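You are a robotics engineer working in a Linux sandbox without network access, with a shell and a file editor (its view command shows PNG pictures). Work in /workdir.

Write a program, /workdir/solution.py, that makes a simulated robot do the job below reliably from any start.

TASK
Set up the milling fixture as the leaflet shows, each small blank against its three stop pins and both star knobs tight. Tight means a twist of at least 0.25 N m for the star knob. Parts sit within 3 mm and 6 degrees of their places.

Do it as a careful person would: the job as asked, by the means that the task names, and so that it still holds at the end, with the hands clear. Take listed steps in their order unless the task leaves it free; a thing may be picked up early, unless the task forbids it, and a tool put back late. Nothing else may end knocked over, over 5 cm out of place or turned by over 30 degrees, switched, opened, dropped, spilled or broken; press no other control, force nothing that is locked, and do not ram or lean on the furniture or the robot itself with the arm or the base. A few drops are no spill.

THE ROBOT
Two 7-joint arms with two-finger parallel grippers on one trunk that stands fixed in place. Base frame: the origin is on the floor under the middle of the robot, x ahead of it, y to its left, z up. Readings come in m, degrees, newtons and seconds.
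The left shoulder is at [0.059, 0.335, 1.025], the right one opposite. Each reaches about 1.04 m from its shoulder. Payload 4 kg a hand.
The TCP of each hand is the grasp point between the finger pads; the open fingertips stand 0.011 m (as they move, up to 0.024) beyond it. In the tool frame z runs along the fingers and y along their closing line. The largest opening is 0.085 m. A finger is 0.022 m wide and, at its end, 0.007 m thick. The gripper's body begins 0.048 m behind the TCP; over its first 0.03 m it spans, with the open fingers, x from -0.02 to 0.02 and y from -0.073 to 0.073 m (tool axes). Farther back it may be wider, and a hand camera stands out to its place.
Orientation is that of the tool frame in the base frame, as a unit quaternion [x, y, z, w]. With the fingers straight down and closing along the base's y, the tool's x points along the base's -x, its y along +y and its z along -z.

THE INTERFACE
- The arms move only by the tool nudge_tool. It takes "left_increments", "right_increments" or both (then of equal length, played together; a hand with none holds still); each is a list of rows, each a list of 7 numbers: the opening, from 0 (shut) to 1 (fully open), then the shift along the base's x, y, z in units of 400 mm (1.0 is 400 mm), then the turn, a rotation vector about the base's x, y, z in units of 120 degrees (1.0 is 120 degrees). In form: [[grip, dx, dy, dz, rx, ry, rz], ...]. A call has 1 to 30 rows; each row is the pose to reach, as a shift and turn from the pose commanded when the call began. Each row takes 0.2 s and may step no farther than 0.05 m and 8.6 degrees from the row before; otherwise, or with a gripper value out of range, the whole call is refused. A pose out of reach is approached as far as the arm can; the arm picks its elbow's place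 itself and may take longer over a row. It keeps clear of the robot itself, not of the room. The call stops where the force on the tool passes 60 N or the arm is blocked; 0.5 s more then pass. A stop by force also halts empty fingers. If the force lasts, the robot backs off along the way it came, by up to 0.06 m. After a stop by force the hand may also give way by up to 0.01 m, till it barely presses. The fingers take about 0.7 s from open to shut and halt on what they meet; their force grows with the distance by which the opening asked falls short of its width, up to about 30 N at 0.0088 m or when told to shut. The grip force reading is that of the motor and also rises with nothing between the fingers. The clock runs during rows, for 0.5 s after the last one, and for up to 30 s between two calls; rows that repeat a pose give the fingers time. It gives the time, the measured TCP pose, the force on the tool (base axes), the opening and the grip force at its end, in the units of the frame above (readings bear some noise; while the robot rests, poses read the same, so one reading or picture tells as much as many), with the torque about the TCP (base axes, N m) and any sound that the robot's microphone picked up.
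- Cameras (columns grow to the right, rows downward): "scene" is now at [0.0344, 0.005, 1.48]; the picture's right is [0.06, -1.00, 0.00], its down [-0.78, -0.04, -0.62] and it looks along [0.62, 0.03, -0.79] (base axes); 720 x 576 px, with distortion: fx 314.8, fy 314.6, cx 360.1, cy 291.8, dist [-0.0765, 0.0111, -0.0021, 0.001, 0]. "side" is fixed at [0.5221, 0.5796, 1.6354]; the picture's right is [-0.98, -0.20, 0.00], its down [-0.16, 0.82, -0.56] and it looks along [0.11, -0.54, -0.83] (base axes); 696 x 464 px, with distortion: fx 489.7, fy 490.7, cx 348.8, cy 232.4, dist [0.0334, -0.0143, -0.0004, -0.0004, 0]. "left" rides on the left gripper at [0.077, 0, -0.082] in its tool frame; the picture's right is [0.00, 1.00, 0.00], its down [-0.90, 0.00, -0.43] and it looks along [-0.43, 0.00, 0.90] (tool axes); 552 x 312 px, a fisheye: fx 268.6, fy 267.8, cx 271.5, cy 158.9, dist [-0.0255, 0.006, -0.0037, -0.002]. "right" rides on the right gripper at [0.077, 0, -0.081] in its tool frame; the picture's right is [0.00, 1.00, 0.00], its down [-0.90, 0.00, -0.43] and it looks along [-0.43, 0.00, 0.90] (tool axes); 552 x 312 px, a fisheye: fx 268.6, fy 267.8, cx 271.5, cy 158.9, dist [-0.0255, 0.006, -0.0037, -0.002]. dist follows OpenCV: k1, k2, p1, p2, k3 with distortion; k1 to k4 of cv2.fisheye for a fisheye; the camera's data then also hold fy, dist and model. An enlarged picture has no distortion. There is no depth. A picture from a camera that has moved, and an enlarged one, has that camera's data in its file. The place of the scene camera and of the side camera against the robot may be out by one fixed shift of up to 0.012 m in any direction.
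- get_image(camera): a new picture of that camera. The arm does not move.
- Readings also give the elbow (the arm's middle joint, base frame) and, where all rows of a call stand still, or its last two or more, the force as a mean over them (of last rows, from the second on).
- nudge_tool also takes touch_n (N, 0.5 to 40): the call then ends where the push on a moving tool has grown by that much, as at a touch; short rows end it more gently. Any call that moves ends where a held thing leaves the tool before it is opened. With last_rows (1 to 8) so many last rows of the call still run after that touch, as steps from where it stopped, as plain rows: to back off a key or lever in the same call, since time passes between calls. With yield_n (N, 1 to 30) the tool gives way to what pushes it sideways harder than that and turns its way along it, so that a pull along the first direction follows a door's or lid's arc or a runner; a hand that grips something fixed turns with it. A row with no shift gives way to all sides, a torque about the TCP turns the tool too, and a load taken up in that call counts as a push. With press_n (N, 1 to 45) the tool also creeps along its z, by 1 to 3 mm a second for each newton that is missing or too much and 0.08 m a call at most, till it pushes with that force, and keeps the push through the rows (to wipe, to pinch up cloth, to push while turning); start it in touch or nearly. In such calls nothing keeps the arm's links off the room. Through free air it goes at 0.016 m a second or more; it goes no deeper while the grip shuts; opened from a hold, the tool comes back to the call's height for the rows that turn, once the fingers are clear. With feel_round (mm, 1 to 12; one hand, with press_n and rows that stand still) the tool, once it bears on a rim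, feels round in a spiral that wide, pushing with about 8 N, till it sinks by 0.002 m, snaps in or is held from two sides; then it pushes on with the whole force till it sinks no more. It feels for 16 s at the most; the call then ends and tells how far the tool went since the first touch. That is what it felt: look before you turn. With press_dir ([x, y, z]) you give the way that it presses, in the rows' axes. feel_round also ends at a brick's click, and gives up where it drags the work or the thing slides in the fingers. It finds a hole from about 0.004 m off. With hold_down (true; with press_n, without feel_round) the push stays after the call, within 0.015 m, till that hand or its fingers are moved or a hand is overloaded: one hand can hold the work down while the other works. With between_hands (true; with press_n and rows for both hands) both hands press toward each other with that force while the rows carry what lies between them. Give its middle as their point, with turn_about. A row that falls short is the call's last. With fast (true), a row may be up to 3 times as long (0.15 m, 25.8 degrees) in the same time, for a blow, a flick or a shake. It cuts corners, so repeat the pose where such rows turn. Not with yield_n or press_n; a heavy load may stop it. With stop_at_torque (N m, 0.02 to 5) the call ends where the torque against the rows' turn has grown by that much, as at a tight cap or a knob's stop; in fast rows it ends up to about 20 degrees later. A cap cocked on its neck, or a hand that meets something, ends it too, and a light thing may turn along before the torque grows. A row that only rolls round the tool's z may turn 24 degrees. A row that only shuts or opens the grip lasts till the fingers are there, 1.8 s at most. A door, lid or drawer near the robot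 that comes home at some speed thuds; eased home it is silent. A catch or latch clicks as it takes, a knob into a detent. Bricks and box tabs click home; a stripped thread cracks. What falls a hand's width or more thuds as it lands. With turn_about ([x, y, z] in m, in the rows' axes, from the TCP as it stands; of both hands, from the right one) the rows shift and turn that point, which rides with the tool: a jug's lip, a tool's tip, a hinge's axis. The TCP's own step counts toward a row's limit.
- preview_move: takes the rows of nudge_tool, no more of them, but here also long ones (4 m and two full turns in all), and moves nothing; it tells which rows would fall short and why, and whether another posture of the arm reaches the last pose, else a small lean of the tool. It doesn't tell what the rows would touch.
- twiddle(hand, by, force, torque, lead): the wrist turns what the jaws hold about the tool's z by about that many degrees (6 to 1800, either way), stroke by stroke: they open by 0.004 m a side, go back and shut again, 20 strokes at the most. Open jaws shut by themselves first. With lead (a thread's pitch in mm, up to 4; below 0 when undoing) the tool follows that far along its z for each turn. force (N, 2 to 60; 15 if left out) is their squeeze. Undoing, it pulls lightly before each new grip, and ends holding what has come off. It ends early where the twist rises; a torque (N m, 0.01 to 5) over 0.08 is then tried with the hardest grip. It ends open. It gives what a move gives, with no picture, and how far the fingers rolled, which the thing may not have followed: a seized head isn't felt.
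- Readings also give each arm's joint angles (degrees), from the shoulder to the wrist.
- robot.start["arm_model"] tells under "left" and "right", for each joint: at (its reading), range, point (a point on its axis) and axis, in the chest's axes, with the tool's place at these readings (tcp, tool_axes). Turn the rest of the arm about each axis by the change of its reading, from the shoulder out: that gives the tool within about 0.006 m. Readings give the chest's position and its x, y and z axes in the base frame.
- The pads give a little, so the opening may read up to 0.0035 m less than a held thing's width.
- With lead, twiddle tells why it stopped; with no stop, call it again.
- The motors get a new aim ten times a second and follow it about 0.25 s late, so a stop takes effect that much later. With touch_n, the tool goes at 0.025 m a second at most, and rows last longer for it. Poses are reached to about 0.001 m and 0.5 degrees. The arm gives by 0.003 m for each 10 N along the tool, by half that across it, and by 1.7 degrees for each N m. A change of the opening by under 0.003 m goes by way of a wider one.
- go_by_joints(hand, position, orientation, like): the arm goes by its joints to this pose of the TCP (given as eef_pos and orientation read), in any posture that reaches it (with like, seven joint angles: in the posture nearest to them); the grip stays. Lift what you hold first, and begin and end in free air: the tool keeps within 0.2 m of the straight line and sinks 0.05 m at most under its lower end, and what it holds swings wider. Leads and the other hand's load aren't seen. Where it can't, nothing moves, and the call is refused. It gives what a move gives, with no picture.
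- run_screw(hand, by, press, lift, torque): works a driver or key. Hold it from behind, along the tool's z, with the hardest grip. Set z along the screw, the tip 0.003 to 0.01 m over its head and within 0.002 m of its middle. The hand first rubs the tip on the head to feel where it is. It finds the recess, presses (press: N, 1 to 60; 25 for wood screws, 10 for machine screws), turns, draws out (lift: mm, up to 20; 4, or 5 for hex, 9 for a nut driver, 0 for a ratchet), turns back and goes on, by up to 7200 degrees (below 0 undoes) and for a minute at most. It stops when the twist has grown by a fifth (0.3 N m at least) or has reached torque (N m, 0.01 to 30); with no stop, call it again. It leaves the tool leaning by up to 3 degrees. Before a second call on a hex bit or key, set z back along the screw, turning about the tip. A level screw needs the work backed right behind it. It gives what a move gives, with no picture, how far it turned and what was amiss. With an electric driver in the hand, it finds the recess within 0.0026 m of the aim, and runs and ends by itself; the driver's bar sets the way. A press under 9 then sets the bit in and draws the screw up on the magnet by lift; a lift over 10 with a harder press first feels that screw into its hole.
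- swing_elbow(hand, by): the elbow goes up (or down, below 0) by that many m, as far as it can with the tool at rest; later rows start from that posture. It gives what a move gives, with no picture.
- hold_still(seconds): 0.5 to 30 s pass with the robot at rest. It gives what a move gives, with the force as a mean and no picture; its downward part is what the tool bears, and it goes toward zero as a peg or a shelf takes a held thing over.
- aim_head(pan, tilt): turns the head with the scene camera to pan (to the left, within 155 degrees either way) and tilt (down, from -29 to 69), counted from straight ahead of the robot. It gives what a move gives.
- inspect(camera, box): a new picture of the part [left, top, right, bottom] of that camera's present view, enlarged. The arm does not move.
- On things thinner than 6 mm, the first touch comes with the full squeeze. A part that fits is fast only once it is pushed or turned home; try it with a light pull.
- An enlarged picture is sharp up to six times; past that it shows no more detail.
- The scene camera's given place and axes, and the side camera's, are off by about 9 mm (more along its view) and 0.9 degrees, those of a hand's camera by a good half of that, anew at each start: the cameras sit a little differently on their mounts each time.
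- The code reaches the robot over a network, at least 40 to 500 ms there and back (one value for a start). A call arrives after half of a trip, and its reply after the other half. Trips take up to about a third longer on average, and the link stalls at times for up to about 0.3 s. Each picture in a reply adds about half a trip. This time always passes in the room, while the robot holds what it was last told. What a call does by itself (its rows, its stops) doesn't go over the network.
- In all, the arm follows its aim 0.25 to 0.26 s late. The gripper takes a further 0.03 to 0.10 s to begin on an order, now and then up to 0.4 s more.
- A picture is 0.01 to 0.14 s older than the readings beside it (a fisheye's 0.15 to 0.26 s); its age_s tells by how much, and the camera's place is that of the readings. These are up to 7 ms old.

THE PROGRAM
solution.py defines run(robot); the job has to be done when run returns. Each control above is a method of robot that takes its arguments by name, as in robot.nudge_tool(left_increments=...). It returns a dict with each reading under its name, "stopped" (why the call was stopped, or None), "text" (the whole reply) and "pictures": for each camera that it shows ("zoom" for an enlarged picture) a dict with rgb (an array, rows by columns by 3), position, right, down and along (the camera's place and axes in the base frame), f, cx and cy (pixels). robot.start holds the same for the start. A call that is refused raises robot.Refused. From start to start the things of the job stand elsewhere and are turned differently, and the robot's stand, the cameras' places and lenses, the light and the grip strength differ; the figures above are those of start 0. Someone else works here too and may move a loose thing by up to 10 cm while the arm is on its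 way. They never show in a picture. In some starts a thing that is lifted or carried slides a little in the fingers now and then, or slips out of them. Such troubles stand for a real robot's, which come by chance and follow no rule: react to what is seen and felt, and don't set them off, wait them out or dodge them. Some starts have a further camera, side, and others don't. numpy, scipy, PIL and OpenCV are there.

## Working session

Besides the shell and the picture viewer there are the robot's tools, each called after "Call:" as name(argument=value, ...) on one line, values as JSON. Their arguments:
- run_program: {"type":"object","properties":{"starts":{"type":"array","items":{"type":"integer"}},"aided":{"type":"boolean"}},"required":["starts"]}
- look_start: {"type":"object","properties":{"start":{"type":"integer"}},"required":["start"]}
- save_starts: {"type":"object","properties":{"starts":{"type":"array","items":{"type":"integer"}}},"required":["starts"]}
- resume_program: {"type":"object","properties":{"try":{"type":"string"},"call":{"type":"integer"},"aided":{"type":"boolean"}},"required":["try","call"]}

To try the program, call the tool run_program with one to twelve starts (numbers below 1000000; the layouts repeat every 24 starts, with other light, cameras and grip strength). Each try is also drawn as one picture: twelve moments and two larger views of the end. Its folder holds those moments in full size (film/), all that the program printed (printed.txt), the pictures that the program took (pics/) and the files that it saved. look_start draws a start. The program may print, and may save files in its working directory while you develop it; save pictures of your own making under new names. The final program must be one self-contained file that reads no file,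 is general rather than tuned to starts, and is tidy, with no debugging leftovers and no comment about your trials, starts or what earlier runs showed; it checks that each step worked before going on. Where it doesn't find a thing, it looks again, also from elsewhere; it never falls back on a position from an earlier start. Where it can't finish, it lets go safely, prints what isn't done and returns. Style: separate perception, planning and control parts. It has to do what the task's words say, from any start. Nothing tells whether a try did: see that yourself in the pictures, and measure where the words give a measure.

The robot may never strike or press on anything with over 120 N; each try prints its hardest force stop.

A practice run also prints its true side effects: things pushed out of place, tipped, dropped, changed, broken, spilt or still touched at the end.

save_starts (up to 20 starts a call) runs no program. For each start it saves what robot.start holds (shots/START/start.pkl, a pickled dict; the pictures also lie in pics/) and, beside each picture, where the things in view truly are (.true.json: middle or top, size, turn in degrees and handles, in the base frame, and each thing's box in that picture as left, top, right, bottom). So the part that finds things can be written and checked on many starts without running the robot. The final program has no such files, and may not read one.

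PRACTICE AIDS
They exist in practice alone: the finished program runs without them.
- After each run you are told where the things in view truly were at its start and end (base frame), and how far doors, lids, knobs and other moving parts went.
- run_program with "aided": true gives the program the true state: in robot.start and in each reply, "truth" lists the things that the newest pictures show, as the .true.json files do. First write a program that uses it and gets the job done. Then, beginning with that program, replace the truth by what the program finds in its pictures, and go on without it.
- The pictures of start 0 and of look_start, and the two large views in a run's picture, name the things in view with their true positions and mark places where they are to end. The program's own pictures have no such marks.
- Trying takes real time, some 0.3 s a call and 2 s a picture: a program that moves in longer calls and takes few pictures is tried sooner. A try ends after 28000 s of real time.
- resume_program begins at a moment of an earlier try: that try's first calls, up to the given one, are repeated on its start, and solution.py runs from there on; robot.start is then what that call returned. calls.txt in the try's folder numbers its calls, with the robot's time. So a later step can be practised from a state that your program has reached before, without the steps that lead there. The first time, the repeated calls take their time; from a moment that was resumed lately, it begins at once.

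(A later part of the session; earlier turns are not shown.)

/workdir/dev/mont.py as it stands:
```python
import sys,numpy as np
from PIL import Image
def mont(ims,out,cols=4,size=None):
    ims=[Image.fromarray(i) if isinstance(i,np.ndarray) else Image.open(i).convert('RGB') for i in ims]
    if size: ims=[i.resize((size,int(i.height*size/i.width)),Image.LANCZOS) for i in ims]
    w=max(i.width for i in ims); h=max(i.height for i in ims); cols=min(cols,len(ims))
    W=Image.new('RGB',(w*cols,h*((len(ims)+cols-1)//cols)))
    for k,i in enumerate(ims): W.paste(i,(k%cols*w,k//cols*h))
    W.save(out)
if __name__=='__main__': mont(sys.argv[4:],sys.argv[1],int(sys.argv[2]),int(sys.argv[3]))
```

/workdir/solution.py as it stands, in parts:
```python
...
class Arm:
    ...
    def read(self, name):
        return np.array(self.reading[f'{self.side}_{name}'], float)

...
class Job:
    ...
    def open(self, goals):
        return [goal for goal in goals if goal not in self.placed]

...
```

```bash
cd /workdir/dev; cp -r ../src /tmp/src_048; ./build.sh final; cd ..; awk 'length>120' solution.py; grep -nE "truth|pickle|open\(.*['\"]|trial|debug|TODO|start [0-9]|earlier run" solution.py; grep -n "print(" solution.py; python3 -m pyflakes solution.py 2>&1 | head; python3 - <<'E'
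import ast,re
s=open('/workdir/solution.py').read(); t=ast.parse(s)
names=[n.name for n in ast.walk(t) if isinstance(n,(ast.FunctionDef,ast.ClassDef))]+[x.id for n in t.body if isinstance(n,ast.Assign) for x in ast.walk(n.targets[0]) if isinstance(x,ast.Name)]+[a.asname or a.name for n in t.body if isinstance(n,(ast.Import,ast.ImportFrom)) for a in n.names]
print('unused:',[n for n in names if len(re.findall(r'\b'+n+r'\b',s))<2])
E
sed -n 14,292p src/b_perception.py
```

```text
1923 dev/core.py
483:        def misfit(trial):
484:            gaps = view.project(apply(nudged(start, free * trial), points)) - edges
485:            return np.r_[(gaps * normals).sum(axis=1) * weight, 0.02 * trial]
839:    point = least_squares(lambda trial: np.ravel([view.project(trial) - seen for view, seen in centres]), point).x
1775:                print(f'Trying again, as {trouble}.')
1910:        print(f'Stopped, as {trouble}. Not fitted:', ', '.join(f'{count} x {name}' for count, name in missing if count))
1921:        print('The fixture is set up.')
python3.13: No module named pyflakes
unused: []
MASK_CUES = {'black': (0.7, -2.0, 0.3), 'brass': (0.7, 0.3, -1.0), 'red': (0.8, -0.2, -0.6), 'blue': (-1.0, 0.0, 1.0)}
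FAINTEST_EDGE = 0.04


class View:
    """An enlarged, undistorted picture with the corrected pose of its camera."""

    def __init__(self, picture, mount):
        self.log_rgb = np.log(picture['rgb'].astype(np.float32) + 10)
        self.reported = np.eye(4)
        axes = np.c_[picture['right'], picture['down'], picture['along']]
        self.reported[:3, :3] = Rotation.from_matrix(axes).as_matrix()
        self.reported[:3, 3] = np.array(picture['position']) * 1000
        self.pose = self.reported @ mount
        self.focal = picture['f']
        self.centre = np.array([picture['cx'], picture['cy']])
        self.hidden = np.zeros(self.log_rgb.shape[:2], np.uint8)

    def project(self, points, pose=None):
        pose = self.pose if pose is None else pose
        local = (points - pose[:3, 3]) @ pose[:3, :3]
        return local[..., :2] / np.maximum(local[..., 2:], 1.0) * self.focal + self.centre

    def pixels_per_mm(self, point):
        return self.focal / max((point - origin(self.pose)) @ self.pose[:3, 2], 1.0)

    def hiding(self, solids, margin):
        """This view with the silhouettes of convex solids, each given by its points, left out."""
        view = copy.copy(self)
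        view.hidden = self.hidden.copy()
        for points in solids:
            corners = cv2.convexHull(np.round(self.project(points)).astype(np.int32))
            cv2.fillConvexPoly(view.hidden, corners, 1)
            cv2.polylines(view.hidden, [corners], True, 1, 2 * margin + 1)
        return view

    def shows(self, pixels):
        height, width = self.hidden.shape
        column, row = np.round(pixels[..., 0]).astype(int), np.round(pixels[..., 1]).astype(int)
        inside = (column >= 2) & (column < width - 2) & (row >= 2) & (row < height - 2)
        return inside & (self.hidden[row.clip(0, height - 1), column.clip(0, width - 1)] == 0)

    def colours_at(self, points):
        return sample(self.log_rgb, self.project(points))


def sample(image, pixels):
    where = [pixels[..., 1], pixels[..., 0]]
    return np.stack([map_coordinates(image[..., k], where, order=1, mode='nearest') for k in range(3)], -1)


def disc(size):
    return cv2.getStructuringElement(cv2.MORPH_ELLIPSE, (int(size) | 1,) * 2)


def contrast(inside, outside, colour):
    """How much of an edge of that colour lies between two log colours."""
    if colour in COLOUR_CUES:
        return (inside - outside) @ np.float32(COLOUR_CUES[colour])
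    step = inside - outside
    return np.abs(step.mean(-1)) + np.abs(step[..., 0] + step[..., 2] - 2 * step[..., 1]) / 2


def find_edges(view, pixels, normals, reach, colour):
    """For each pixel, the offset along its normal to the best edge within reach, and its strength."""
    steps = np.arange(-np.ceil(reach) - 1.25, np.ceil(reach) + 1.3, 0.25)
    smooth = cv2.GaussianBlur(view.log_rgb, (0, 0), 0.7)
    profile = sample(smooth, pixels[:, None] + steps[:, None] * normals[:, None])
    strength = contrast(profile[:, :-10], profile[:, 10:], colour)
    offsets = steps[5:-5]
    best = np.argmax(strength * (1 - 0.3 * (offsets / offsets[-1]) ** 2), axis=1)
    return offsets[best], strength[np.arange(len(best)), best]


def silhouette(view, pose, hull, count, longest=np.inf):
    """Points round the silhouette of a convex hull (in its own frame) and their normals in the picture."""
    pixels = view.project(apply(pose, hull))
    first = cv2.convexHull(pixels.astype(np.float32), returnPoints=False)[:, 0]
    second = np.roll(first, -1)
    sides = pixels[second] - pixels[first]
    lengths = np.linalg.norm(sides, axis=1) + 1e-9
    used = lengths * (np.linalg.norm(hull[second, :2] - hull[first, :2], axis=1) < longest)
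    ends = np.cumsum(used)
    along = (np.arange(count) + 0.5) / count * ends[-1]
    side = np.searchsorted(ends, along)
    share = ((ends[side] - along) / lengths[side])[:, None]
    normals = sides[side, ::-1] * [1, -1] / lengths[side, None]
    return hull[first[side]] * share + hull[second[side]] * (1 - share), normals


def outline(view, kind, pose):
    """The edges by which a thing shows: its silhouette and the rim of its bore."""
    points, normals = silhouette(view, pose, kind.hull, 120 if kind.length > 50 else 72,
                                 longest=4.0 if kind is KNOB else np.inf)
    if kind.bore:
        rim, outward = silhouette(view, pose, circle(kind.bore, kind.height), 36)
        points, normals = np.r_[points, rim], np.r_[normals, -outward]
    return points, normals


def nudged(pose, values):
    """The pose of a level thing, shifted along x, y and z and turned about the upright."""
    return shift(*values[:3]) @ turn_about(origin(pose), (0, 0, values[3])) @ pose


def search_outline(view, kind, poses, step):
    """The one of these nearby poses at which the outline lies best on edges."""
    points, normals = outline(view, kind, poses[len(poses) // 2])
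    spread = max(1.0, 0.6 * step * view.pixels_per_mm(origin(poses[0])))
    smooth = cv2.GaussianBlur(view.log_rgb, (0, 0), 0.6 * spread)
    pixels = view.project(np.stack([apply(pose, points) for pose in poses]))
    strength = contrast(sample(smooth, pixels - spread * normals), sample(smooth, pixels + spread * normals),
                        kind.colour)
    return poses[np.argmax((np.sqrt(strength.clip(0, 0.6)) * view.shows(pixels)).sum(axis=1))]


def edge_support(view, kind, pose):
    """The share of the visible outline that lies on an edge in the picture."""
    points, normals = outline(view, kind, pose)
    pixels = view.project(apply(pose, points))
    visible = view.shows(pixels)
    near = max(1.2, 0.55 * view.pixels_per_mm(origin(pose)))
    offsets, strength = find_edges(view, pixels, normals, 2.5 * near, kind.colour)
    good = visible & (np.abs(offsets) <= near) & (strength > FAINTEST_EDGE)
    return good.sum() / max(visible.sum(), 0.3 * len(points))


def fit_outline(view, kind, start):
    """Moves a pose until the outline lies on the picture's edges. Only a blank on the plate may rise or sink."""
    values = np.zeros(4)
    free = np.array([True, True, kind is BLANK_ON_PLATE, kind.period > 0])
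    scale = view.pixels_per_mm(origin(start))
    for reach in (max(3.0, 1.6 * scale), max(2.0, 1.0 * scale), max(2.0, 0.6 * scale)):
        points, normals = outline(view, kind, nudged(start, values))
        pixels = view.project(apply(nudged(start, values), points))
        offsets, strength = find_edges(view, pixels, normals, reach, kind.colour)
        edges = pixels + offsets[:, None] * normals
        weight = view.shows(pixels) * (strength > FAINTEST_EDGE)

        def misfit(trial):
            gaps = view.project(apply(nudged(start, free * trial), points)) - edges
            return np.r_[(gaps * normals).sum(axis=1) * weight, 0.02 * trial]

        values = free * least_squares(misfit, values, loss='cauchy', f_scale=reach / 4, max_nfev=12).x
    return nudged(start, values)


def locate(view, thing, reach):
    """Finds a standing thing within reach of where it is expected: its pose and its edge support."""
    kind = thing.kind
    step, swing = max(1.0, reach / 10), 36.0 if kind is KNOB else 6.0
    offsets = np.arange(-np.ceil(reach / step), np.ceil(reach / step) + 1) * step
    turns = np.linspace(-swing, swing, 2 * int(swing * kind.length / 250) + 3) if kind.period else [0.0]
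    headings = [nudged(thing.pose, (0, 0, 0, angle)) for angle in turns]
    poses = [shift(x, y) @ pose for pose in headings for x in offsets for y in offsets]
    pose = fit_outline(view, kind, search_outline(view, kind, poses, step))
    return pose, edge_support(view, kind, pose)


# ---- The plate's rings, which also calibrate the cameras ----------------------------------------------

class Plan:
    """Views redrawn as seen from straight above, true to scale at one height."""

    def __init__(self, views, low, high, z, pitch):
        self.low, self.z, self.pitch = np.asarray(low, float), z, pitch
        x, y = np.meshgrid(np.arange(low[0], high[0], pitch), np.arange(low[1], high[1], pitch))
        self.points = np.stack([x, y, np.full_like(x, z)], axis=-1)
        self.log_rgb = np.zeros(self.points.shape, np.float32)
        self.seen = np.zeros(x.shape, bool)
        for view in views:
            pixels = view.project(self.points).astype(np.float32)
            shown = view.shows(pixels)
            blur = max(0.6, 0.4 * pitch * view.pixels_per_mm(self.points.mean(axis=(0, 1))))
            colours = cv2.remap(cv2.GaussianBlur(view.log_rgb, (0, 0), blur), pixels, None, cv2.INTER_LINEAR)
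            if (shown & self.seen).any():
                colours += np.median((self.log_rgb - colours)[shown & self.seen], axis=0)
            self.log_rgb[shown & ~self.seen] = colours[shown & ~self.seen]
            self.seen |= shown

    def place(self, cell):
        return self.low + np.asarray(cell) * self.pitch

    def blobs(self, mask, thinnest):
        """The points of each connected patch of the mask, without its parts that are thinner than given."""
        mask = cv2.morphologyEx(np.uint8(mask), cv2.MORPH_OPEN, np.ones((int(thinnest / self.pitch),) * 2))
        count, labels = cv2.connectedComponents(mask)
        return [self.points[labels == label] for label in range(1, count)]

    def wider_than(self, width, mask):
        """The parts of the mask that hold a disc this wide, if it goes on in the same way beyond the plan."""
        radius = int(width / 2 / self.pitch)
        middles = distance_transform_edt(np.pad(mask, radius, mode='edge')) > radius
        return middles.any() & (distance_transform_edt(~middles) <= radius)[radius:-radius, radius:-radius]

    def covered_by(self, thing, margin=0.0):
        flat = self.points.copy()
        flat[..., 2] = -1000
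        return distance_to(thing, flat) < margin


def find_plate(view, low, high, z):
    """The plate's rough pose, from the pattern of its six yellow rings; None if they don't show."""
    plan = Plan([view], low, high, z, 1.5)
    yellow = plan.log_rgb @ np.float32(COLOUR_CUES['yellow'])
    spots = (cv2.GaussianBlur(yellow, (0, 0), 4.8) - cv2.GaussianBlur(yellow, (0, 0), 10)) * plan.seen
    rows, columns = np.nonzero((spots == cv2.dilate(spots, np.ones((13, 13)))) & (spots > 0.03))
    strongest = np.argsort(-spots[rows, columns])[:70]
    found = plan.place(np.c_[columns, rows][strongest]) @ [1, 1j]
    pattern = np.array(PIN_HOLES) @ [1, 1j]
    best, least = None, 20.0
    for (a, b), (p, q) in itertools.product([(2, 5), (1, 4), (0, 5)], itertools.permutations(found, 2)):
        factor = (q - p) / (pattern[b] - pattern[a])
        if abs(abs(factor) - 1) < 0.15:
            gaps = np.abs((p + factor * (pattern - pattern[a]))[:, None] - found)
            misses = gaps.min(axis=1).clip(0, 8)
            if misses.sum() < least:
                best, least = (pattern[misses < 8], found[gaps.argmin(axis=1)][misses < 8]), misses.sum()
    if best is None:
        return None
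    factor, middle = np.polyfit(*best, 1)
    # A pattern that looks too large lies nearer to the camera than was assumed.
    camera = origin(view.pose)
    place = camera + ([middle.real, middle.imag, z] - camera) / abs(factor)
    return shift(*place) @ turn(z=np.angle(factor, deg=True))


def plate_area(plate, size=110):
    return plate[:2, 3] - size, plate[:2, 3] + size, plate[2, 3]


@dataclass
class Sighting:
    """The rings that one picture shows."""
    camera: str
    view: View
    rings: np.ndarray           # their places on the plate
    pixels: np.ndarray

    def gaps(self, plate, mount):
        return self.view.project(apply(plate, self.rings), self.view.reported @ mount) - self.pixels


def sight_rings(camera, view, rough):
    """Finds the rings of a plate whose pose is roughly known; None if too few show."""
    plate = find_plate(view, *plate_area(rough, 140))
    rings, pixels = [], []
    for index, ring in enumerate(RINGS if plate is not None else []):
        radius, colour = (8.35, 'yellow') if index < len(PIN_HOLES) else (9.4, 'black')
        flat = Kind('ring', 2 * radius, 2 * radius, 0, radius, colour, period=0, hull=circle(radius, 0, 40))
        pose, support = locate(view, Thing(flat, plate @ shift(*ring)), 4.0)
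        if support > 0.7 and view.shows(view.project(apply(pose, flat.hull))).mean() > 0.8:
            rings.append(ring)
            pixels.append(view.project(origin(pose)))
    return Sighting(camera, view, np.array(rings), np.array(pixels)) if len(rings) >= 5 else None


def small_motion(values):
    return shift(*values[:3]) @ turn(*values[3:6])


def calibrate_hands(sightings, plate):
    """The plate's exact pose and each hand camera's error of mount; None if the sightings don't agree."""
    cameras = sorted({sighting.camera for sighting in sightings})

    def unpack(values):
        mounts = {camera: small_motion(values[4 + 6 * k:]) for k, camera in enumerate(cameras)}
        return shift(*values[:3]) @ plate @ turn(z=values[3]), mounts

    def misfit(values):
        pose, mounts = unpack(values)
        gaps = [sighting.gaps(pose, mounts[sighting.camera]) for sighting in sightings]
        # The noise of a pose reading moves all rings of a picture together, so their mean counts less.
        gaps = [(gap - 0.8 * gap.mean(axis=0)).ravel() for gap in gaps]
        return np.concatenate(gaps + [values[4:] * np.tile([0.02] * 3 + [0.2] * 3, len(cameras))])

    fit = least_squares(misfit, np.zeros(4 + 6 * len(cameras)), loss='soft_l1', f_scale=0.3)
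    return unpack(fit.x) if np.median(np.abs(fit.fun)) < 0.8 else None
```

```bash
cd /workdir/dev; sed -i 's/\btrial\b/guess/g' ../src/b_perception.py; ./build.sh final; cd ..; awk 'length>120' solution.py; grep -n "guess" solution.py | cut -c1-130; tail -14 solution.py; cp solution.py /tmp/final_v1.py; md5sum solution.py
```

```text
1923 dev/core.py
483:        def misfit(guess):
484:            gaps = view.project(apply(nudged(start, free * guess), points)) - edges
485:            return np.r_[(gaps * normals).sum(axis=1) * weight, 0.02 * guess]
839:    point = least_squares(lambda guess: np.ravel([view.project(guess) - seen for view, seen in centres]), point).x
        print(f'Stopped, as {trouble}. Not fitted:', ', '.join(f'{count} x {name}' for count, name in missing if count))


def run(robot):
    job = Job(robot)
    try:
        job.turn_hands_round()
        job.measure_plate()
        job.take_stock()
        for goals in leaflet_steps(job.plate):
            job.do_step(goals)
        print('The fixture is set up.')
    except Trouble as trouble:
        job.report(trouble)
12d8bac7ef9d2636bed4d7c37180c382  solution.py
```

Call:
run_program(starts=[12,13,14,15,16,17,18,19,20,21,22,23])

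```text
start 12: the program ran to its end; ended at 1075 s after 583 calls; force stops 0; side effects: none; picture: runs/051_start12/film.png
truly, at the start (base frame, m): rest button middle [0.598, 0.357, 0.759], turned -111.0 degrees; rest button middle [0.581, 0.314, 0.759], turned -111.0 degrees; rest button middle [0.565, 0.271, 0.759], turned -111.0 degrees; rest button middle [0.641, 0.34, 0.759], turned -111.0 degrees; rest button middle [0.624, 0.297, 0.759], turned -111.0 degrees; rest button middle [0.608, 0.254, 0.759], turned -111.0 degrees; stop pin middle [0.601, -0.181, 0.767], turned -91.0 degrees; stop pin middle [0.6, -0.227, 0.767], turned -91.0 degrees; stop pin middle [0.599, -0.273, 0.767], turned -91.0 degrees; stop pin middle [0.647, -0.181, 0.767], turned -91.0 degrees; stop pin middle [0.646, -0.227, 0.767], turned -91.0 degrees; stop pin middle [0.645, -0.273, 0.767], turned -91.0 degrees; small blank middle [0.762, 0.238, 0.75], turned -84.0 degrees; bridge clamp middle [0.761, 0.327, 0.747], turned -28.0 degrees; thick washer middle [0.622, 0.085, 0.754], turned -94.0 degrees; small blank middle [0.743, -0.121, 0.75], turned -81.0 degrees
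truly, at the end (base frame, m): rest button middle [0.723, 0.094, 0.764], turned -154.0 degrees; rest button middle [0.755, 0.08, 0.764], turned -134.0 degrees; rest button middle [0.755, 0.0, 0.764], turned -89.0 degrees; rest button middle [0.689, 0.08, 0.764], turned -120.0 degrees; rest button middle [0.689, 0.0, 0.764], turned -90.0 degrees; rest button middle [0.723, -0.014, 0.764], turned -88.0 degrees; stop pin middle [0.759, 0.112, 0.773], turned -60.0 degrees; stop pin middle [0.689, 0.112, 0.773], turned -60.0 degrees; stop pin middle [0.689, -0.033, 0.773], turned -44.0 degrees; stop pin middle [0.781, 0.084, 0.773], turned -59.0 degrees; stop pin middle [0.781, -0.004, 0.773], turned -73.0 degrees; stop pin middle [0.759, -0.033, 0.773], turned -58.0 degrees; small blank middle [0.725, 0.084, 0.786], turned -90.0 degrees; bridge clamp middle [0.758, 0.041, 0.803], turned -90.0 degrees; thick washer middle [0.694, 0.04, 0.812], turned -121.0 degrees; small blank middle [0.725, -0.005, 0.786], turned -90.0 degrees
The fixture is set up.

start 13: the program ran to its end; ended at 1193 s after 604 calls; force stops 0; side effects: none; picture: runs/051_start13/film.png
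truly, at the start (base frame, m): rest button middle [0.57, 0.343, 0.759], turned -90.0 degrees; rest button middle [0.57, 0.297, 0.759], turned -90.0 degrees; rest button middle [0.57, 0.251, 0.759], turned -90.0 degrees; rest button middle [0.616, 0.343, 0.759], turned -90.0 degrees; rest button middle [0.616, 0.297, 0.759], turned -90.0 degrees; rest button middle [0.616, 0.251, 0.759], turned -90.0 degrees; stop pin middle [0.623, -0.194, 0.767], turned -89.0 degrees; stop pin middle [0.624, -0.24, 0.767], turned -89.0 degrees; stop pin middle [0.625, -0.286, 0.767], turned -89.0 degrees; stop pin middle [0.669, -0.193, 0.767], turned -89.0 degrees; stop pin middle [0.67, -0.239, 0.767], turned -89.0 degrees; stop pin middle [0.671, -0.285, 0.767], turned -89.0 degrees; small blank middle [0.708, 0.234, 0.75], turned -100.0 degrees; bridge clamp middle [0.764, 0.303, 0.747], turned -10.0 degrees; thick washer middle [0.62, 0.078, 0.754], turned -97.0 degrees; small blank middle [0.694, -0.129, 0.75], turned -89.0 degrees
truly, at the end (base frame, m): rest button middle [0.723, -0.014, 0.764], turned -75.0 degrees; rest button middle [0.755, 0.08, 0.764], turned -120.0 degrees; rest button middle [0.723, 0.094, 0.764], turned -105.0 degrees; rest button middle [0.755, 0.0, 0.764], turned -76.0 degrees; rest button middle [0.689, 0.0, 0.765], turned -75.0 degrees; rest button middle [0.689, 0.08, 0.764], turned -92.0 degrees; stop pin middle [0.782, 0.084, 0.773], turned -58.0 degrees; stop pin middle [0.759, -0.032, 0.773], turned -88.0 degrees; stop pin middle [0.782, -0.004, 0.773], turned -59.0 degrees; stop pin middle [0.759, 0.113, 0.773], turned -61.0 degrees; stop pin middle [0.689, -0.032, 0.773], turned -31.0 degrees; stop pin middle [0.689, 0.113, 0.773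], turned -43.0 degrees; small blank middle [0.726, 0.085, 0.786], turned -90.0 degrees; bridge clamp middle [0.756, 0.04, 0.803], turned -90.0 degrees; thick washer middle [0.693, 0.041, 0.812], turned -121.0 degrees; small blank middle [0.726, -0.004, 0.786], turned -90.0 degrees
The fixture is set up.

start 14: the program ran to its end; ended at 1110 s after 558 calls; force stops 0; side effects: none; picture: runs/051_start14/film.png
truly, at the start (base frame, m): rest button middle [0.585, 0.345, 0.759], turned -86.0 degrees; rest button middle [0.589, 0.299, 0.759], turned -86.0 degrees; rest button middle [0.592, 0.253, 0.759], turned -86.0 degrees; rest button middle [0.631, 0.348, 0.759], turned -86.0 degrees; rest button middle [0.635, 0.302, 0.759], turned -86.0 degrees; rest button middle [0.638, 0.256, 0.759], turned -86.0 degrees; stop pin middle [0.568, -0.181, 0.767], turned -72.0 degrees; stop pin middle [0.583, -0.225, 0.767], turned -72.0 degrees; stop pin middle [0.597, -0.268, 0.767], turned -72.0 degrees; stop pin middle [0.612, -0.167, 0.767], turned -72.0 degrees; stop pin middle [0.626, -0.21, 0.767], turned -72.0 degrees; stop pin middle [0.64, -0.254, 0.767], turned -72.0 degrees; small blank middle [0.829, 0.188, 0.75], turned -96.0 degrees; bridge clamp middle [0.693, 0.18, 0.747], turned 11.0 degrees; thick washer middle [0.588, 0.079, 0.754], turned -104.0 degrees; small blank middle [0.832, -0.16, 0.75], turned -102.0 degrees
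truly, at the end (base frame, m): rest button middle [0.755, 0.08, 0.764], turned -122.0 degrees; rest button middle [0.723, 0.094, 0.764], turned -106.0 degrees; rest button middle [0.755, 0.0, 0.764], turned -61.0 degrees; rest button middle [0.689, 0.0, 0.764], turned -76.0 degrees; rest button middle [0.689, 0.08, 0.764], turned -91.0 degrees; rest button middle [0.723, -0.014, 0.764], turned -60.0 degrees; stop pin middle [0.759, 0.112, 0.773], turned -45.0 degrees; stop pin middle [0.689, -0.032, 0.773], turned -30.0 degrees; stop pin middle [0.689, 0.112, 0.773], turned -31.0 degrees; stop pin middle [0.781, 0.084, 0.773], turned -45.0 degrees; stop pin middle [0.759, -0.032, 0.773], turned -75.0 degrees; stop pin middle [0.782, -0.004, 0.773], turned -47.0 degrees; small blank middle [0.725, 0.084, 0.786], turned -90.0 degrees; bridge clamp middle [0.694, 0.04, 0.803], turned -90.0 degrees; thick washer middle [0.757, 0.04, 0.812], turned -120.0 degrees; small blank middle [0.726, -0.004, 0.786], turned -90.0 degrees
The fixture is set up.

start 15: the program ran to its end; ended at 1275 s after 606 calls; force stops 0; side effects: none; picture: runs/051_start15/film.png
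truly, at the start (base frame, m): rest button middle [0.588, 0.319, 0.759], turned -105.0 degrees; rest button middle [0.576, 0.274, 0.759], turned -105.0 degrees; rest button middle [0.564, 0.23, 0.759], turned -105.0 degrees; rest button middle [0.632, 0.307, 0.759], turned -105.0 degrees; rest button middle [0.621, 0.262, 0.759], turned -105.0 degrees; rest button middle [0.609, 0.218, 0.759], turned -105.0 degrees; stop pin middle [0.564, -0.202, 0.767], turned -55.0 degrees; stop pin middle [0.59, -0.24, 0.767], turned -55.0 degrees; stop pin middle [0.616, -0.277, 0.767], turned -55.0 degrees; stop pin middle [0.602, -0.176, 0.767], turned -55.0 degrees; stop pin middle [0.628, -0.213, 0.767], turned -55.0 degrees; stop pin middle [0.654, -0.251, 0.767], turned -55.0 degrees; small blank middle [0.773, 0.256, 0.75], turned -93.0 degrees; bridge clamp middle [0.762, 0.183, 0.747], turned 5.0 degrees; thick washer middle [0.555, 0.048, 0.754], turned -52.0 degrees; small blank middle [0.785, -0.114, 0.75], turned -92.0 degrees
truly, at the end (base frame, m): rest button middle [0.689, 0.0, 0.765], turned -90.0 degrees; rest button middle [0.723, 0.094, 0.764], turned -135.0 degrees; rest button middle [0.723, -0.014, 0.764], turned -135.0 degrees; rest button middle [0.755, 0.08, 0.764], turned -135.0 degrees; rest button middle [0.689, 0.08, 0.765], turned -119.0 degrees; rest button middle [0.755, 0.0, 0.764], turned -135.0 degrees; stop pin middle [0.759, 0.113, 0.773], turned -15.0 degrees; stop pin middle [0.759, -0.032, 0.773], turned -45.0 degrees; stop pin middle [0.689, 0.112, 0.773], turned -13.0 degrees; stop pin middle [0.781, 0.084, 0.773], turned -31.0 degrees; stop pin middle [0.689, -0.032, 0.773], turned 0.0 degrees; stop pin middle [0.781, -0.004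, 0.773], turned -31.0 degrees; small blank middle [0.725, 0.085, 0.786], turned -90.0 degrees; bridge clamp middle [0.694, 0.039, 0.803], turned -90.0 degrees; thick washer middle [0.758, 0.041, 0.812], turned -60.0 degrees; small blank middle [0.726, -0.004, 0.786], turned -90.0 degrees
Trying again, as the small blank does not lie snug against its pins.
The fixture is set up.

start 16: the program ran to its end; ended at 1207 s after 616 calls; force stops 0; side effects: none; picture: runs/051_start16/film.png
truly, at the start (base frame, m): rest button middle [0.584, 0.354, 0.759], turned -89.0 degrees; rest button middle [0.584, 0.308, 0.759], turned -89.0 degrees; rest button middle [0.585, 0.262, 0.759], turned -89.0 degrees; rest button middle [0.63, 0.355, 0.759], turned -89.0 degrees; rest button middle [0.63, 0.309, 0.759], turned -89.0 degrees; rest button middle [0.631, 0.263, 0.759], turned -89.0 degrees; stop pin middle [0.538, -0.142, 0.767], turned -88.0 degrees; stop pin middle [0.54, -0.188, 0.767], turned -88.0 degrees; stop pin middle [0.541, -0.234, 0.767], turned -88.0 degrees; stop pin middle [0.584, -0.14, 0.767], turned -88.0 degrees; stop pin middle [0.586, -0.186, 0.767], turned -88.0 degrees; stop pin middle [0.587, -0.232, 0.767], turned -88.0 degrees; small blank middle [0.744, 0.227, 0.75], turned -124.0 degrees; bridge clamp middle [0.886, 0.197, 0.747], turned 7.0 degrees; thick washer middle [0.556, 0.067, 0.754], turned -93.0 degrees; small blank middle [0.82, -0.138, 0.75], turned -125.0 degrees
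truly, at the end (base frame, m): rest button middle [0.723, -0.014, 0.764], turned -75.0 degrees; rest button middle [0.755, 0.08, 0.764], turned -120.0 degrees; rest button middle [0.723, 0.094, 0.764], turned -103.0 degrees; rest button middle [0.755, 0.0, 0.764], turned -75.0 degrees; rest button middle [0.689, 0.0, 0.765], turned -75.0 degrees; rest button middle [0.689, 0.08, 0.764], turned -91.0 degrees; stop pin middle [0.759, 0.113, 0.773], turned -46.0 degrees; stop pin middle [0.689, 0.112, 0.773], turned -56.0 degrees; stop pin middle [0.759, -0.032, 0.773], turned -79.0 degrees; stop pin middle [0.782, -0.004, 0.773], turned -59.0 degrees; stop pin middle [0.781, 0.084, 0.773], turned -54.0 degrees; stop pin middle [0.689, -0.033, 0.773], turned -45.0 degrees; small blank middle [0.725, 0.085, 0.786], turned -90.0 degrees; bridge clamp middle [0.757, 0.04, 0.803], turned -90.0 degrees; thick washer middle [0.757, 0.041, 0.812], turned -120.0 degrees; small blank middle [0.726, -0.004, 0.786], turned -90.0 degrees
Trying again, as the small blank is not where it should be.
Trying again, as the star knob is not where it should be.
Trying again, as the star knob does not bear squarely on its stud.
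The fixture is set up.

start 17: the program ran to its end; ended at 1125 s after 538 calls; force stops 0; side effects: none; picture: runs/051_start17/film.png
truly, at the start (base frame, m): rest button middle [0.582, 0.315, 0.759], turned -90.0 degrees; rest button middle [0.582, 0.269, 0.759], turned -90.0 degrees; rest button middle [0.582, 0.223, 0.759], turned -90.0 degrees; rest button middle [0.628, 0.315, 0.759], turned -90.0 degrees; rest button middle [0.628, 0.269, 0.759], turned -90.0 degrees; rest button middle [0.628, 0.223, 0.759], turned -90.0 degrees; stop pin middle [0.601, -0.145, 0.767], turned -83.0 degrees; stop pin middle [0.606, -0.19, 0.767], turned -83.0 degrees; stop pin middle [0.611, -0.236, 0.767], turned -83.0 degrees; stop pin middle [0.646, -0.139, 0.767], turned -83.0 degrees; stop pin middle [0.652, -0.185, 0.767], turned -83.0 degrees; stop pin middle [0.657, -0.231, 0.767], turned -83.0 degrees; small blank middle [0.762, 0.207, 0.75], turned -67.0 degrees; bridge clamp middle [0.789, 0.354, 0.747], turned 21.0 degrees; thick washer middle [0.589, 0.083, 0.754], turned -103.0 degrees; small blank middle [0.786, -0.158, 0.75], turned -77.0 degrees
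truly, at the end (base frame, m): rest button middle [0.755, 0.08, 0.764], turned -120.0 degrees; rest button middle [0.689, 0.08, 0.764], turned -105.0 degrees; rest button middle [0.755, 0.0, 0.764], turned -120.0 degrees; rest button middle [0.689, 0.0, 0.764], turned -75.0 degrees; rest button middle [0.723, 0.094, 0.764], turned -121.0 degrees; rest button middle [0.723, -0.014, 0.764], turned -120.0 degrees; stop pin middle [0.781, 0.084, 0.773], turned -59.0 degrees; stop pin middle [0.759, -0.033, 0.773], turned -89.0 degrees; stop pin middle [0.782, -0.004, 0.773], turned -58.0 degrees; stop pin middle [0.759, 0.113, 0.773], turned -56.0 degrees; stop pin middle [0.689, -0.033, 0.773], turned -30.0 degrees; stop pin middle [0.689, 0.112, 0.773], turned -45.0 degrees; small blank middle [0.726, -0.005, 0.786], turned -90.0 degrees; bridge clamp middle [0.757, 0.041, 0.803], turned -90.0 degrees; thick washer middle [0.757, 0.04, 0.812], turned -120.0 degrees; small blank middle [0.725, 0.085, 0.786], turned -90.0 degrees
The fixture is set up.

start 18: the program ran to its end; ended at 1087 s after 582 calls; force stops 0; side effects: none; picture: runs/051_start18/film.png
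truly, at the start (base frame, m): rest button middle [0.611, 0.314, 0.759], turned -85.0 degrees; rest button middle [0.614, 0.268, 0.759], turned -85.0 degrees; rest button middle [0.618, 0.222, 0.759], turned -85.0 degrees; rest button middle [0.656, 0.317, 0.759], turned -85.0 degrees; rest button middle [0.66, 0.271, 0.759], turned -85.0 degrees; rest button middle [0.664, 0.226, 0.759], turned -85.0 degrees; stop pin middle [0.644, -0.165, 0.767], turned -90.0 degrees; stop pin middle [0.644, -0.211, 0.767], turned -90.0 degrees; stop pin middle [0.644, -0.257, 0.767], turned -90.0 degrees; stop pin middle [0.69, -0.165, 0.767], turned -90.0 degrees; stop pin middle [0.69, -0.211, 0.767], turned -90.0 degrees; stop pin middle [0.69, -0.257, 0.767], turned -90.0 degrees; small blank middle [0.765, 0.223, 0.75], turned -87.0 degrees; bridge clamp middle [0.778, 0.335, 0.747], turned -24.0 degrees; thick washer middle [0.61, 0.082, 0.754], turned -91.0 degrees; small blank middle [0.811, -0.155, 0.75], turned -90.0 degrees
truly, at the end (base frame, m): rest button middle [0.689, 0.08, 0.764], turned -105.0 degrees; rest button middle [0.689, 0.0, 0.764], turned -60.0 degrees; rest button middle [0.755, 0.0, 0.764], turned -120.0 degrees; rest button middle [0.723, 0.094, 0.764], turned -120.0 degrees; rest button middle [0.755, 0.08, 0.764], turned -106.0 degrees; rest button middle [0.723, -0.014, 0.764], turned -118.0 degrees; stop pin middle [0.759, 0.113, 0.773], turned -60.0 degrees; stop pin middle [0.689, 0.113, 0.773], turned -57.0 degrees; stop pin middle [0.689, -0.032, 0.773], turned -45.0 degrees; stop pin middle [0.781, 0.084, 0.773], turned -59.0 degrees; stop pin middle [0.781, -0.004, 0.773], turned -75.0 degrees; stop pin middle [0.759, -0.032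, 0.773], turned -75.0 degrees; small blank middle [0.725, 0.085, 0.786], turned -90.0 degrees; bridge clamp middle [0.757, 0.04, 0.803], turned -90.0 degrees; thick washer middle [0.757, 0.041, 0.812], turned -120.0 degrees; small blank middle [0.725, -0.004, 0.786], turned -90.0 degrees
Trying again, as a small blank slipped out of the fingers.
Trying again, as the bridge clamp is not where it should be.
The fixture is set up.

start 19: the program ran to its end; ended at 1105 s after 555 calls; force stops 0; side effects: none; picture: runs/051_start19/film.png
truly, at the start (base frame, m): rest button middle [0.576, 0.341, 0.759], turned -99.0 degrees; rest button middle [0.569, 0.296, 0.759], turned -99.0 degrees; rest button middle [0.562, 0.25, 0.759], turned -99.0 degrees; rest button middle [0.622, 0.334, 0.759], turned -99.0 degrees; rest button middle [0.614, 0.288, 0.759], turned -99.0 degrees; rest button middle [0.607, 0.243, 0.759], turned -99.0 degrees; stop pin middle [0.582, -0.182, 0.767], turned -98.0 degrees; stop pin middle [0.576, -0.228, 0.767], turned -98.0 degrees; stop pin middle [0.569, -0.273, 0.767], turned -98.0 degrees; stop pin middle [0.628, -0.188, 0.767], turned -98.0 degrees; stop pin middle [0.621, -0.234, 0.767], turned -98.0 degrees; stop pin middle [0.615, -0.28, 0.767], turned -98.0 degrees; small blank middle [0.75, 0.202, 0.75], turned -108.0 degrees; bridge clamp middle [0.786, 0.301, 0.747], turned -3.0 degrees; thick washer middle [0.55, 0.056, 0.754], turned -80.0 degrees; small blank middle [0.832, -0.145, 0.75], turned -108.0 degrees
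truly, at the end (base frame, m): rest button middle [0.723, 0.094, 0.764], turned -134.0 degrees; rest button middle [0.755, 0.08, 0.764], turned -120.0 degrees; rest button middle [0.723, -0.014, 0.764], turned -74.0 degrees; rest button middle [0.689, 0.08, 0.765], turned -120.0 degrees; rest button middle [0.689, 0.0, 0.765], turned -75.0 degrees; rest button middle [0.755, 0.0, 0.764], turned -135.0 degrees; stop pin middle [0.759, 0.112, 0.773], turned -60.0 degrees; stop pin middle [0.759, -0.032, 0.773], turned -88.0 degrees; stop pin middle [0.781, 0.084, 0.773], turned -59.0 degrees; stop pin middle [0.689, -0.033, 0.773], turned -44.0 degrees; stop pin middle [0.781, -0.004, 0.773], turned -74.0 degrees; stop pin middle [0.689, 0.112, 0.773], turned -58.0 degrees; small blank middle [0.725, -0.005, 0.786], turned -90.0 degrees; bridge clamp middle [0.758, 0.041, 0.803], turned -90.0 degrees; thick washer middle [0.693, 0.04, 0.813], turned -60.0 degrees; small blank middle [0.725, 0.084, 0.786], turned -90.0 degrees
The fixture is set up.

start 20: the program ran to its end; ended at 473 s after 250 calls; force stops 0; side effects: none; picture: runs/051_start20/film.png
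truly, at the start (base frame, m): rest button middle [0.58, 0.358, 0.759], turned -95.0 degrees; rest button middle [0.576, 0.312, 0.759], turned -95.0 degrees; rest button middle [0.572, 0.266, 0.759], turned -95.0 degrees; rest button middle [0.626, 0.354, 0.759], turned -95.0 degrees; rest button middle [0.622, 0.308, 0.759], turned -95.0 degrees; rest button middle [0.618, 0.262, 0.759], turned -95.0 degrees; stop pin middle [0.584, -0.159, 0.767], turned -89.0 degrees; stop pin middle [0.585, -0.205, 0.767], turned -89.0 degrees; stop pin middle [0.586, -0.251, 0.767], turned -89.0 degrees; stop pin middle [0.63, -0.157, 0.767], turned -89.0 degrees; stop pin middle [0.631, -0.203, 0.767], turned -89.0 degrees; stop pin middle [0.632, -0.249, 0.767], turned -89.0 degrees; small blank middle [0.882, 0.233, 0.75], turned -81.0 degrees; bridge clamp middle [0.668, 0.195, 0.747], turned 2.0 degrees; thick washer middle [0.601, 0.057, 0.754], turned -72.0 degrees; small blank middle [0.804, -0.111, 0.75], turned -67.0 degrees
truly, at the end (base frame, m): rest button middle [0.689, 0.08, 0.765], turned -105.0 degrees; rest button middle [0.723, -0.014, 0.765], turned -75.0 degrees; rest button middle [0.755, 0.08, 0.765], turned -120.0 degrees; rest button middle [0.723, 0.094, 0.765], turned -120.0 degrees; rest button middle [0.755, 0.0, 0.765], turned -75.0 degrees; rest button middle [0.689, 0.0, 0.765], turned -75.0 degrees; stop pin middle [0.759, 0.112, 0.773], turned -59.0 degrees; stop pin middle [0.689, 0.112, 0.773], turned -59.0 degrees; stop pin middle [0.689, -0.032, 0.773], turned -45.0 degrees; stop pin middle [0.782, 0.084, 0.773], turned -60.0 degrees; stop pin middle [0.781, -0.004, 0.773], turned -75.0 degrees; stop pin middle [0.759, -0.032,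 0.773], turned -75.0 degrees; small blank middle [0.726, 0.084, 0.786], turned -90.0 degrees; bridge clamp middle [0.668, 0.195, 0.747], turned 2.0 degrees; thick washer middle [0.601, 0.057, 0.754], turned -72.0 degrees; small blank middle [0.804, -0.111, 0.75], turned -67.0 degrees
Trying again, as no small blank lies where it can be taken.
Trying again, as no small blank lies where it can be taken.
Trying again, as no small blank lies where it can be taken.
Trying again, as no small blank lies where it can be taken.
Trying again, as no small blank lies where it can be taken.
Trying again, as no small blank lies where it can be taken.
Trying again, as no small blank lies where it can be taken.
Trying again, as no small blank lies where it can be taken.
Trying again, as no small blank lies where it can be taken.
Trying again, as no small blank lies where it can be taken.
Trying again, as no small blank lies where it can be taken.
Trying again, as no small blank lies where it can be taken.
Stopped, as a small blank could not be fitted. Not fitted: 1 x small blank, 2 x bridge clamp, 2 x thick washer, 2 x star knob

start 21: the program ran to its end; ended at 1266 s after 647 calls; force stops 0; side effects: none; picture: runs/051_start21/film.png
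truly, at the start (base frame, m): rest button middle [0.589, 0.336, 0.759], turned -107.0 degrees; rest button middle [0.576, 0.292, 0.759], turned -107.0 degrees; rest button middle [0.562, 0.248, 0.759], turned -107.0 degrees; rest button middle [0.633, 0.322, 0.759], turned -107.0 degrees; rest button middle [0.62, 0.279, 0.759], turned -107.0 degrees; rest button middle [0.606, 0.235, 0.759], turned -107.0 degrees; stop pin middle [0.575, -0.161, 0.767], turned -86.0 degrees; stop pin middle [0.578, -0.207, 0.767], turned -86.0 degrees; stop pin middle [0.58, -0.253, 0.767], turned -86.0 degrees; stop pin middle [0.621, -0.158, 0.767], turned -86.0 degrees; stop pin middle [0.624, -0.204, 0.767], turned -86.0 degrees; stop pin middle [0.626, -0.25, 0.767], turned -86.0 degrees; small blank middle [0.771, 0.236, 0.75], turned -75.0 degrees; bridge clamp middle [0.755, 0.311, 0.747], turned 7.0 degrees; thick washer middle [0.578, 0.046, 0.754], turned -87.0 degrees; small blank middle [0.78, -0.174, 0.75], turned -99.0 degrees
truly, at the end (base frame, m): rest button middle [0.723, -0.014, 0.764], turned -89.0 degrees; rest button middle [0.689, 0.0, 0.765], turned -90.0 degrees; rest button middle [0.689, 0.08, 0.765], turned -119.0 degrees; rest button middle [0.723, 0.094, 0.764], turned 41.0 degrees; rest button middle [0.755, 0.08, 0.764], turned -133.0 degrees; rest button middle [0.755, 0.0, 0.764], turned -135.0 degrees; stop pin middle [0.781, 0.084, 0.773], turned -60.0 degrees; stop pin middle [0.689, 0.112, 0.773], turned -60.0 degrees; stop pin middle [0.689, -0.032, 0.773], turned -30.0 degrees; stop pin middle [0.759, 0.112, 0.773], turned -60.0 degrees; stop pin middle [0.759, -0.032, 0.773], turned -89.0 degrees; stop pin middle [0.781, -0.004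, 0.773], turned -59.0 degrees; small blank middle [0.725, 0.084, 0.786], turned -90.0 degrees; bridge clamp middle [0.758, 0.04, 0.803], turned -90.0 degrees; thick washer middle [0.757, 0.04, 0.812], turned -120.0 degrees; small blank middle [0.725, -0.004, 0.786], turned -90.0 degrees
Trying again, as the fingers met something beside the rest button.
Trying again, as a rest button slipped out of the fingers.
The fixture is set up.

start 22: the program ran to its end; ended at 1065 s after 563 calls; force stops 0; side effects: none; picture: runs/051_start22/film.png
truly, at the start (base frame, m): rest button middle [0.575, 0.311, 0.759], turned -60.0 degrees; rest button middle [0.598, 0.271, 0.759], turned -60.0 degrees; rest button middle [0.62, 0.231, 0.759], turned -60.0 degrees; rest button middle [0.615, 0.334, 0.759], turned -60.0 degrees; rest button middle [0.638, 0.294, 0.759], turned -60.0 degrees; rest button middle [0.66, 0.254, 0.759], turned -60.0 degrees; stop pin middle [0.605, -0.186, 0.767], turned -97.0 degrees; stop pin middle [0.6, -0.231, 0.767], turned -97.0 degrees; stop pin middle [0.594, -0.277, 0.767], turned -97.0 degrees; stop pin middle [0.651, -0.191, 0.767], turned -97.0 degrees; stop pin middle [0.645, -0.237, 0.767], turned -97.0 degrees; stop pin middle [0.64, -0.283, 0.767], turned -97.0 degrees; small blank middle [0.778, 0.255, 0.75], turned -88.0 degrees; bridge clamp middle [0.778, 0.334, 0.747], turned 23.0 degrees; thick washer middle [0.596, 0.076, 0.754], turned -76.0 degrees; small blank middle [0.744, -0.114, 0.75], turned -83.0 degrees
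truly, at the end (base frame, m): rest button middle [0.689, 0.0, 0.764], turned -43.0 degrees; rest button middle [0.723, 0.094, 0.764], turned -89.0 degrees; rest button middle [0.755, 0.0, 0.764], turned -90.0 degrees; rest button middle [0.723, -0.014, 0.764], turned -41.0 degrees; rest button middle [0.755, 0.08, 0.764], turned -90.0 degrees; rest button middle [0.689, 0.08, 0.765], turned -60.0 degrees; stop pin middle [0.759, 0.113, 0.773], turned -60.0 degrees; stop pin middle [0.781, -0.004, 0.773], turned -75.0 degrees; stop pin middle [0.689, 0.113, 0.773], turned -59.0 degrees; stop pin middle [0.689, -0.032, 0.773], turned -44.0 degrees; stop pin middle [0.781, 0.084, 0.773], turned -60.0 degrees; stop pin middle [0.759, -0.032, 0.773], turned -89.0 degrees; small blank middle [0.725, 0.085, 0.786], turned -90.0 degrees; bridge clamp middle [0.756, 0.04, 0.803], turned -90.0 degrees; thick washer middle [0.692, 0.04, 0.812], turned -84.0 degrees; small blank middle [0.725, -0.003, 0.786], turned -90.0 degrees
The fixture is set up.

start 23: the program ran to its end; ended at 1028 s after 556 calls; force stops 0; side effects: none; picture: runs/051_start23/film.png
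truly, at the start (base frame, m): rest button middle [0.549, 0.302, 0.759], turned -63.0 degrees; rest button middle [0.57, 0.261, 0.759], turned -63.0 degrees; rest button middle [0.591, 0.22, 0.759], turned -63.0 degrees; rest button middle [0.59, 0.323, 0.759], turned -63.0 degrees; rest button middle [0.611, 0.282, 0.759], turned -63.0 degrees; rest button middle [0.632, 0.242, 0.759], turned -63.0 degrees; stop pin middle [0.641, -0.123, 0.767], turned -97.0 degrees; stop pin middle [0.635, -0.169, 0.767], turned -97.0 degrees; stop pin middle [0.629, -0.215, 0.767], turned -97.0 degrees; stop pin middle [0.686, -0.129, 0.767], turned -97.0 degrees; stop pin middle [0.681, -0.175, 0.767], turned -97.0 degrees; stop pin middle [0.675, -0.22, 0.767], turned -97.0 degrees; small blank middle [0.736, 0.214, 0.75], turned -108.0 degrees; bridge clamp middle [0.844, 0.304, 0.747], turned -23.0 degrees; thick washer middle [0.601, 0.071, 0.754], turned -85.0 degrees; small blank middle [0.786, -0.12, 0.75], turned -89.0 degrees
truly, at the end (base frame, m): rest button middle [0.723, -0.014, 0.764], turned -45.0 degrees; rest button middle [0.723, 0.094, 0.764], turned -90.0 degrees; rest button middle [0.755, 0.0, 0.764], turned -91.0 degrees; rest button middle [0.689, 0.0, 0.765], turned -46.0 degrees; rest button middle [0.755, 0.08, 0.764], turned -90.0 degrees; rest button middle [0.689, 0.08, 0.765], turned -74.0 degrees; stop pin middle [0.781, 0.084, 0.773], turned -75.0 degrees; stop pin middle [0.689, -0.032, 0.773], turned -60.0 degrees; stop pin middle [0.781, -0.004, 0.773], turned -75.0 degrees; stop pin middle [0.759, 0.112, 0.773], turned -60.0 degrees; stop pin middle [0.759, -0.032, 0.773], turned -88.0 degrees; stop pin middle [0.689, 0.112, 0.773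], turned -59.0 degrees; small blank middle [0.725, 0.084, 0.786], turned -90.0 degrees; bridge clamp middle [0.756, 0.041, 0.803], turned -90.0 degrees; thick washer middle [0.693, 0.039, 0.813], turned -120.0 degrees; small blank middle [0.725, -0.004, 0.786], turned -90.0 degrees
The fixture is set up.
```

```bash
cd /workdir/dev; ls ../runs/051_start20/pics | tail -8; P=../runs/051_start20/pics; python3 mont.py /tmp/m.png 2 640 $(ls $P/*.png | tail -2)
```

```text
290_zoom.json
290_zoom.png
291_zoom.json
291_zoom.png
292_zoom.json
292_zoom.png
293_zoom.json
293_zoom.png
```

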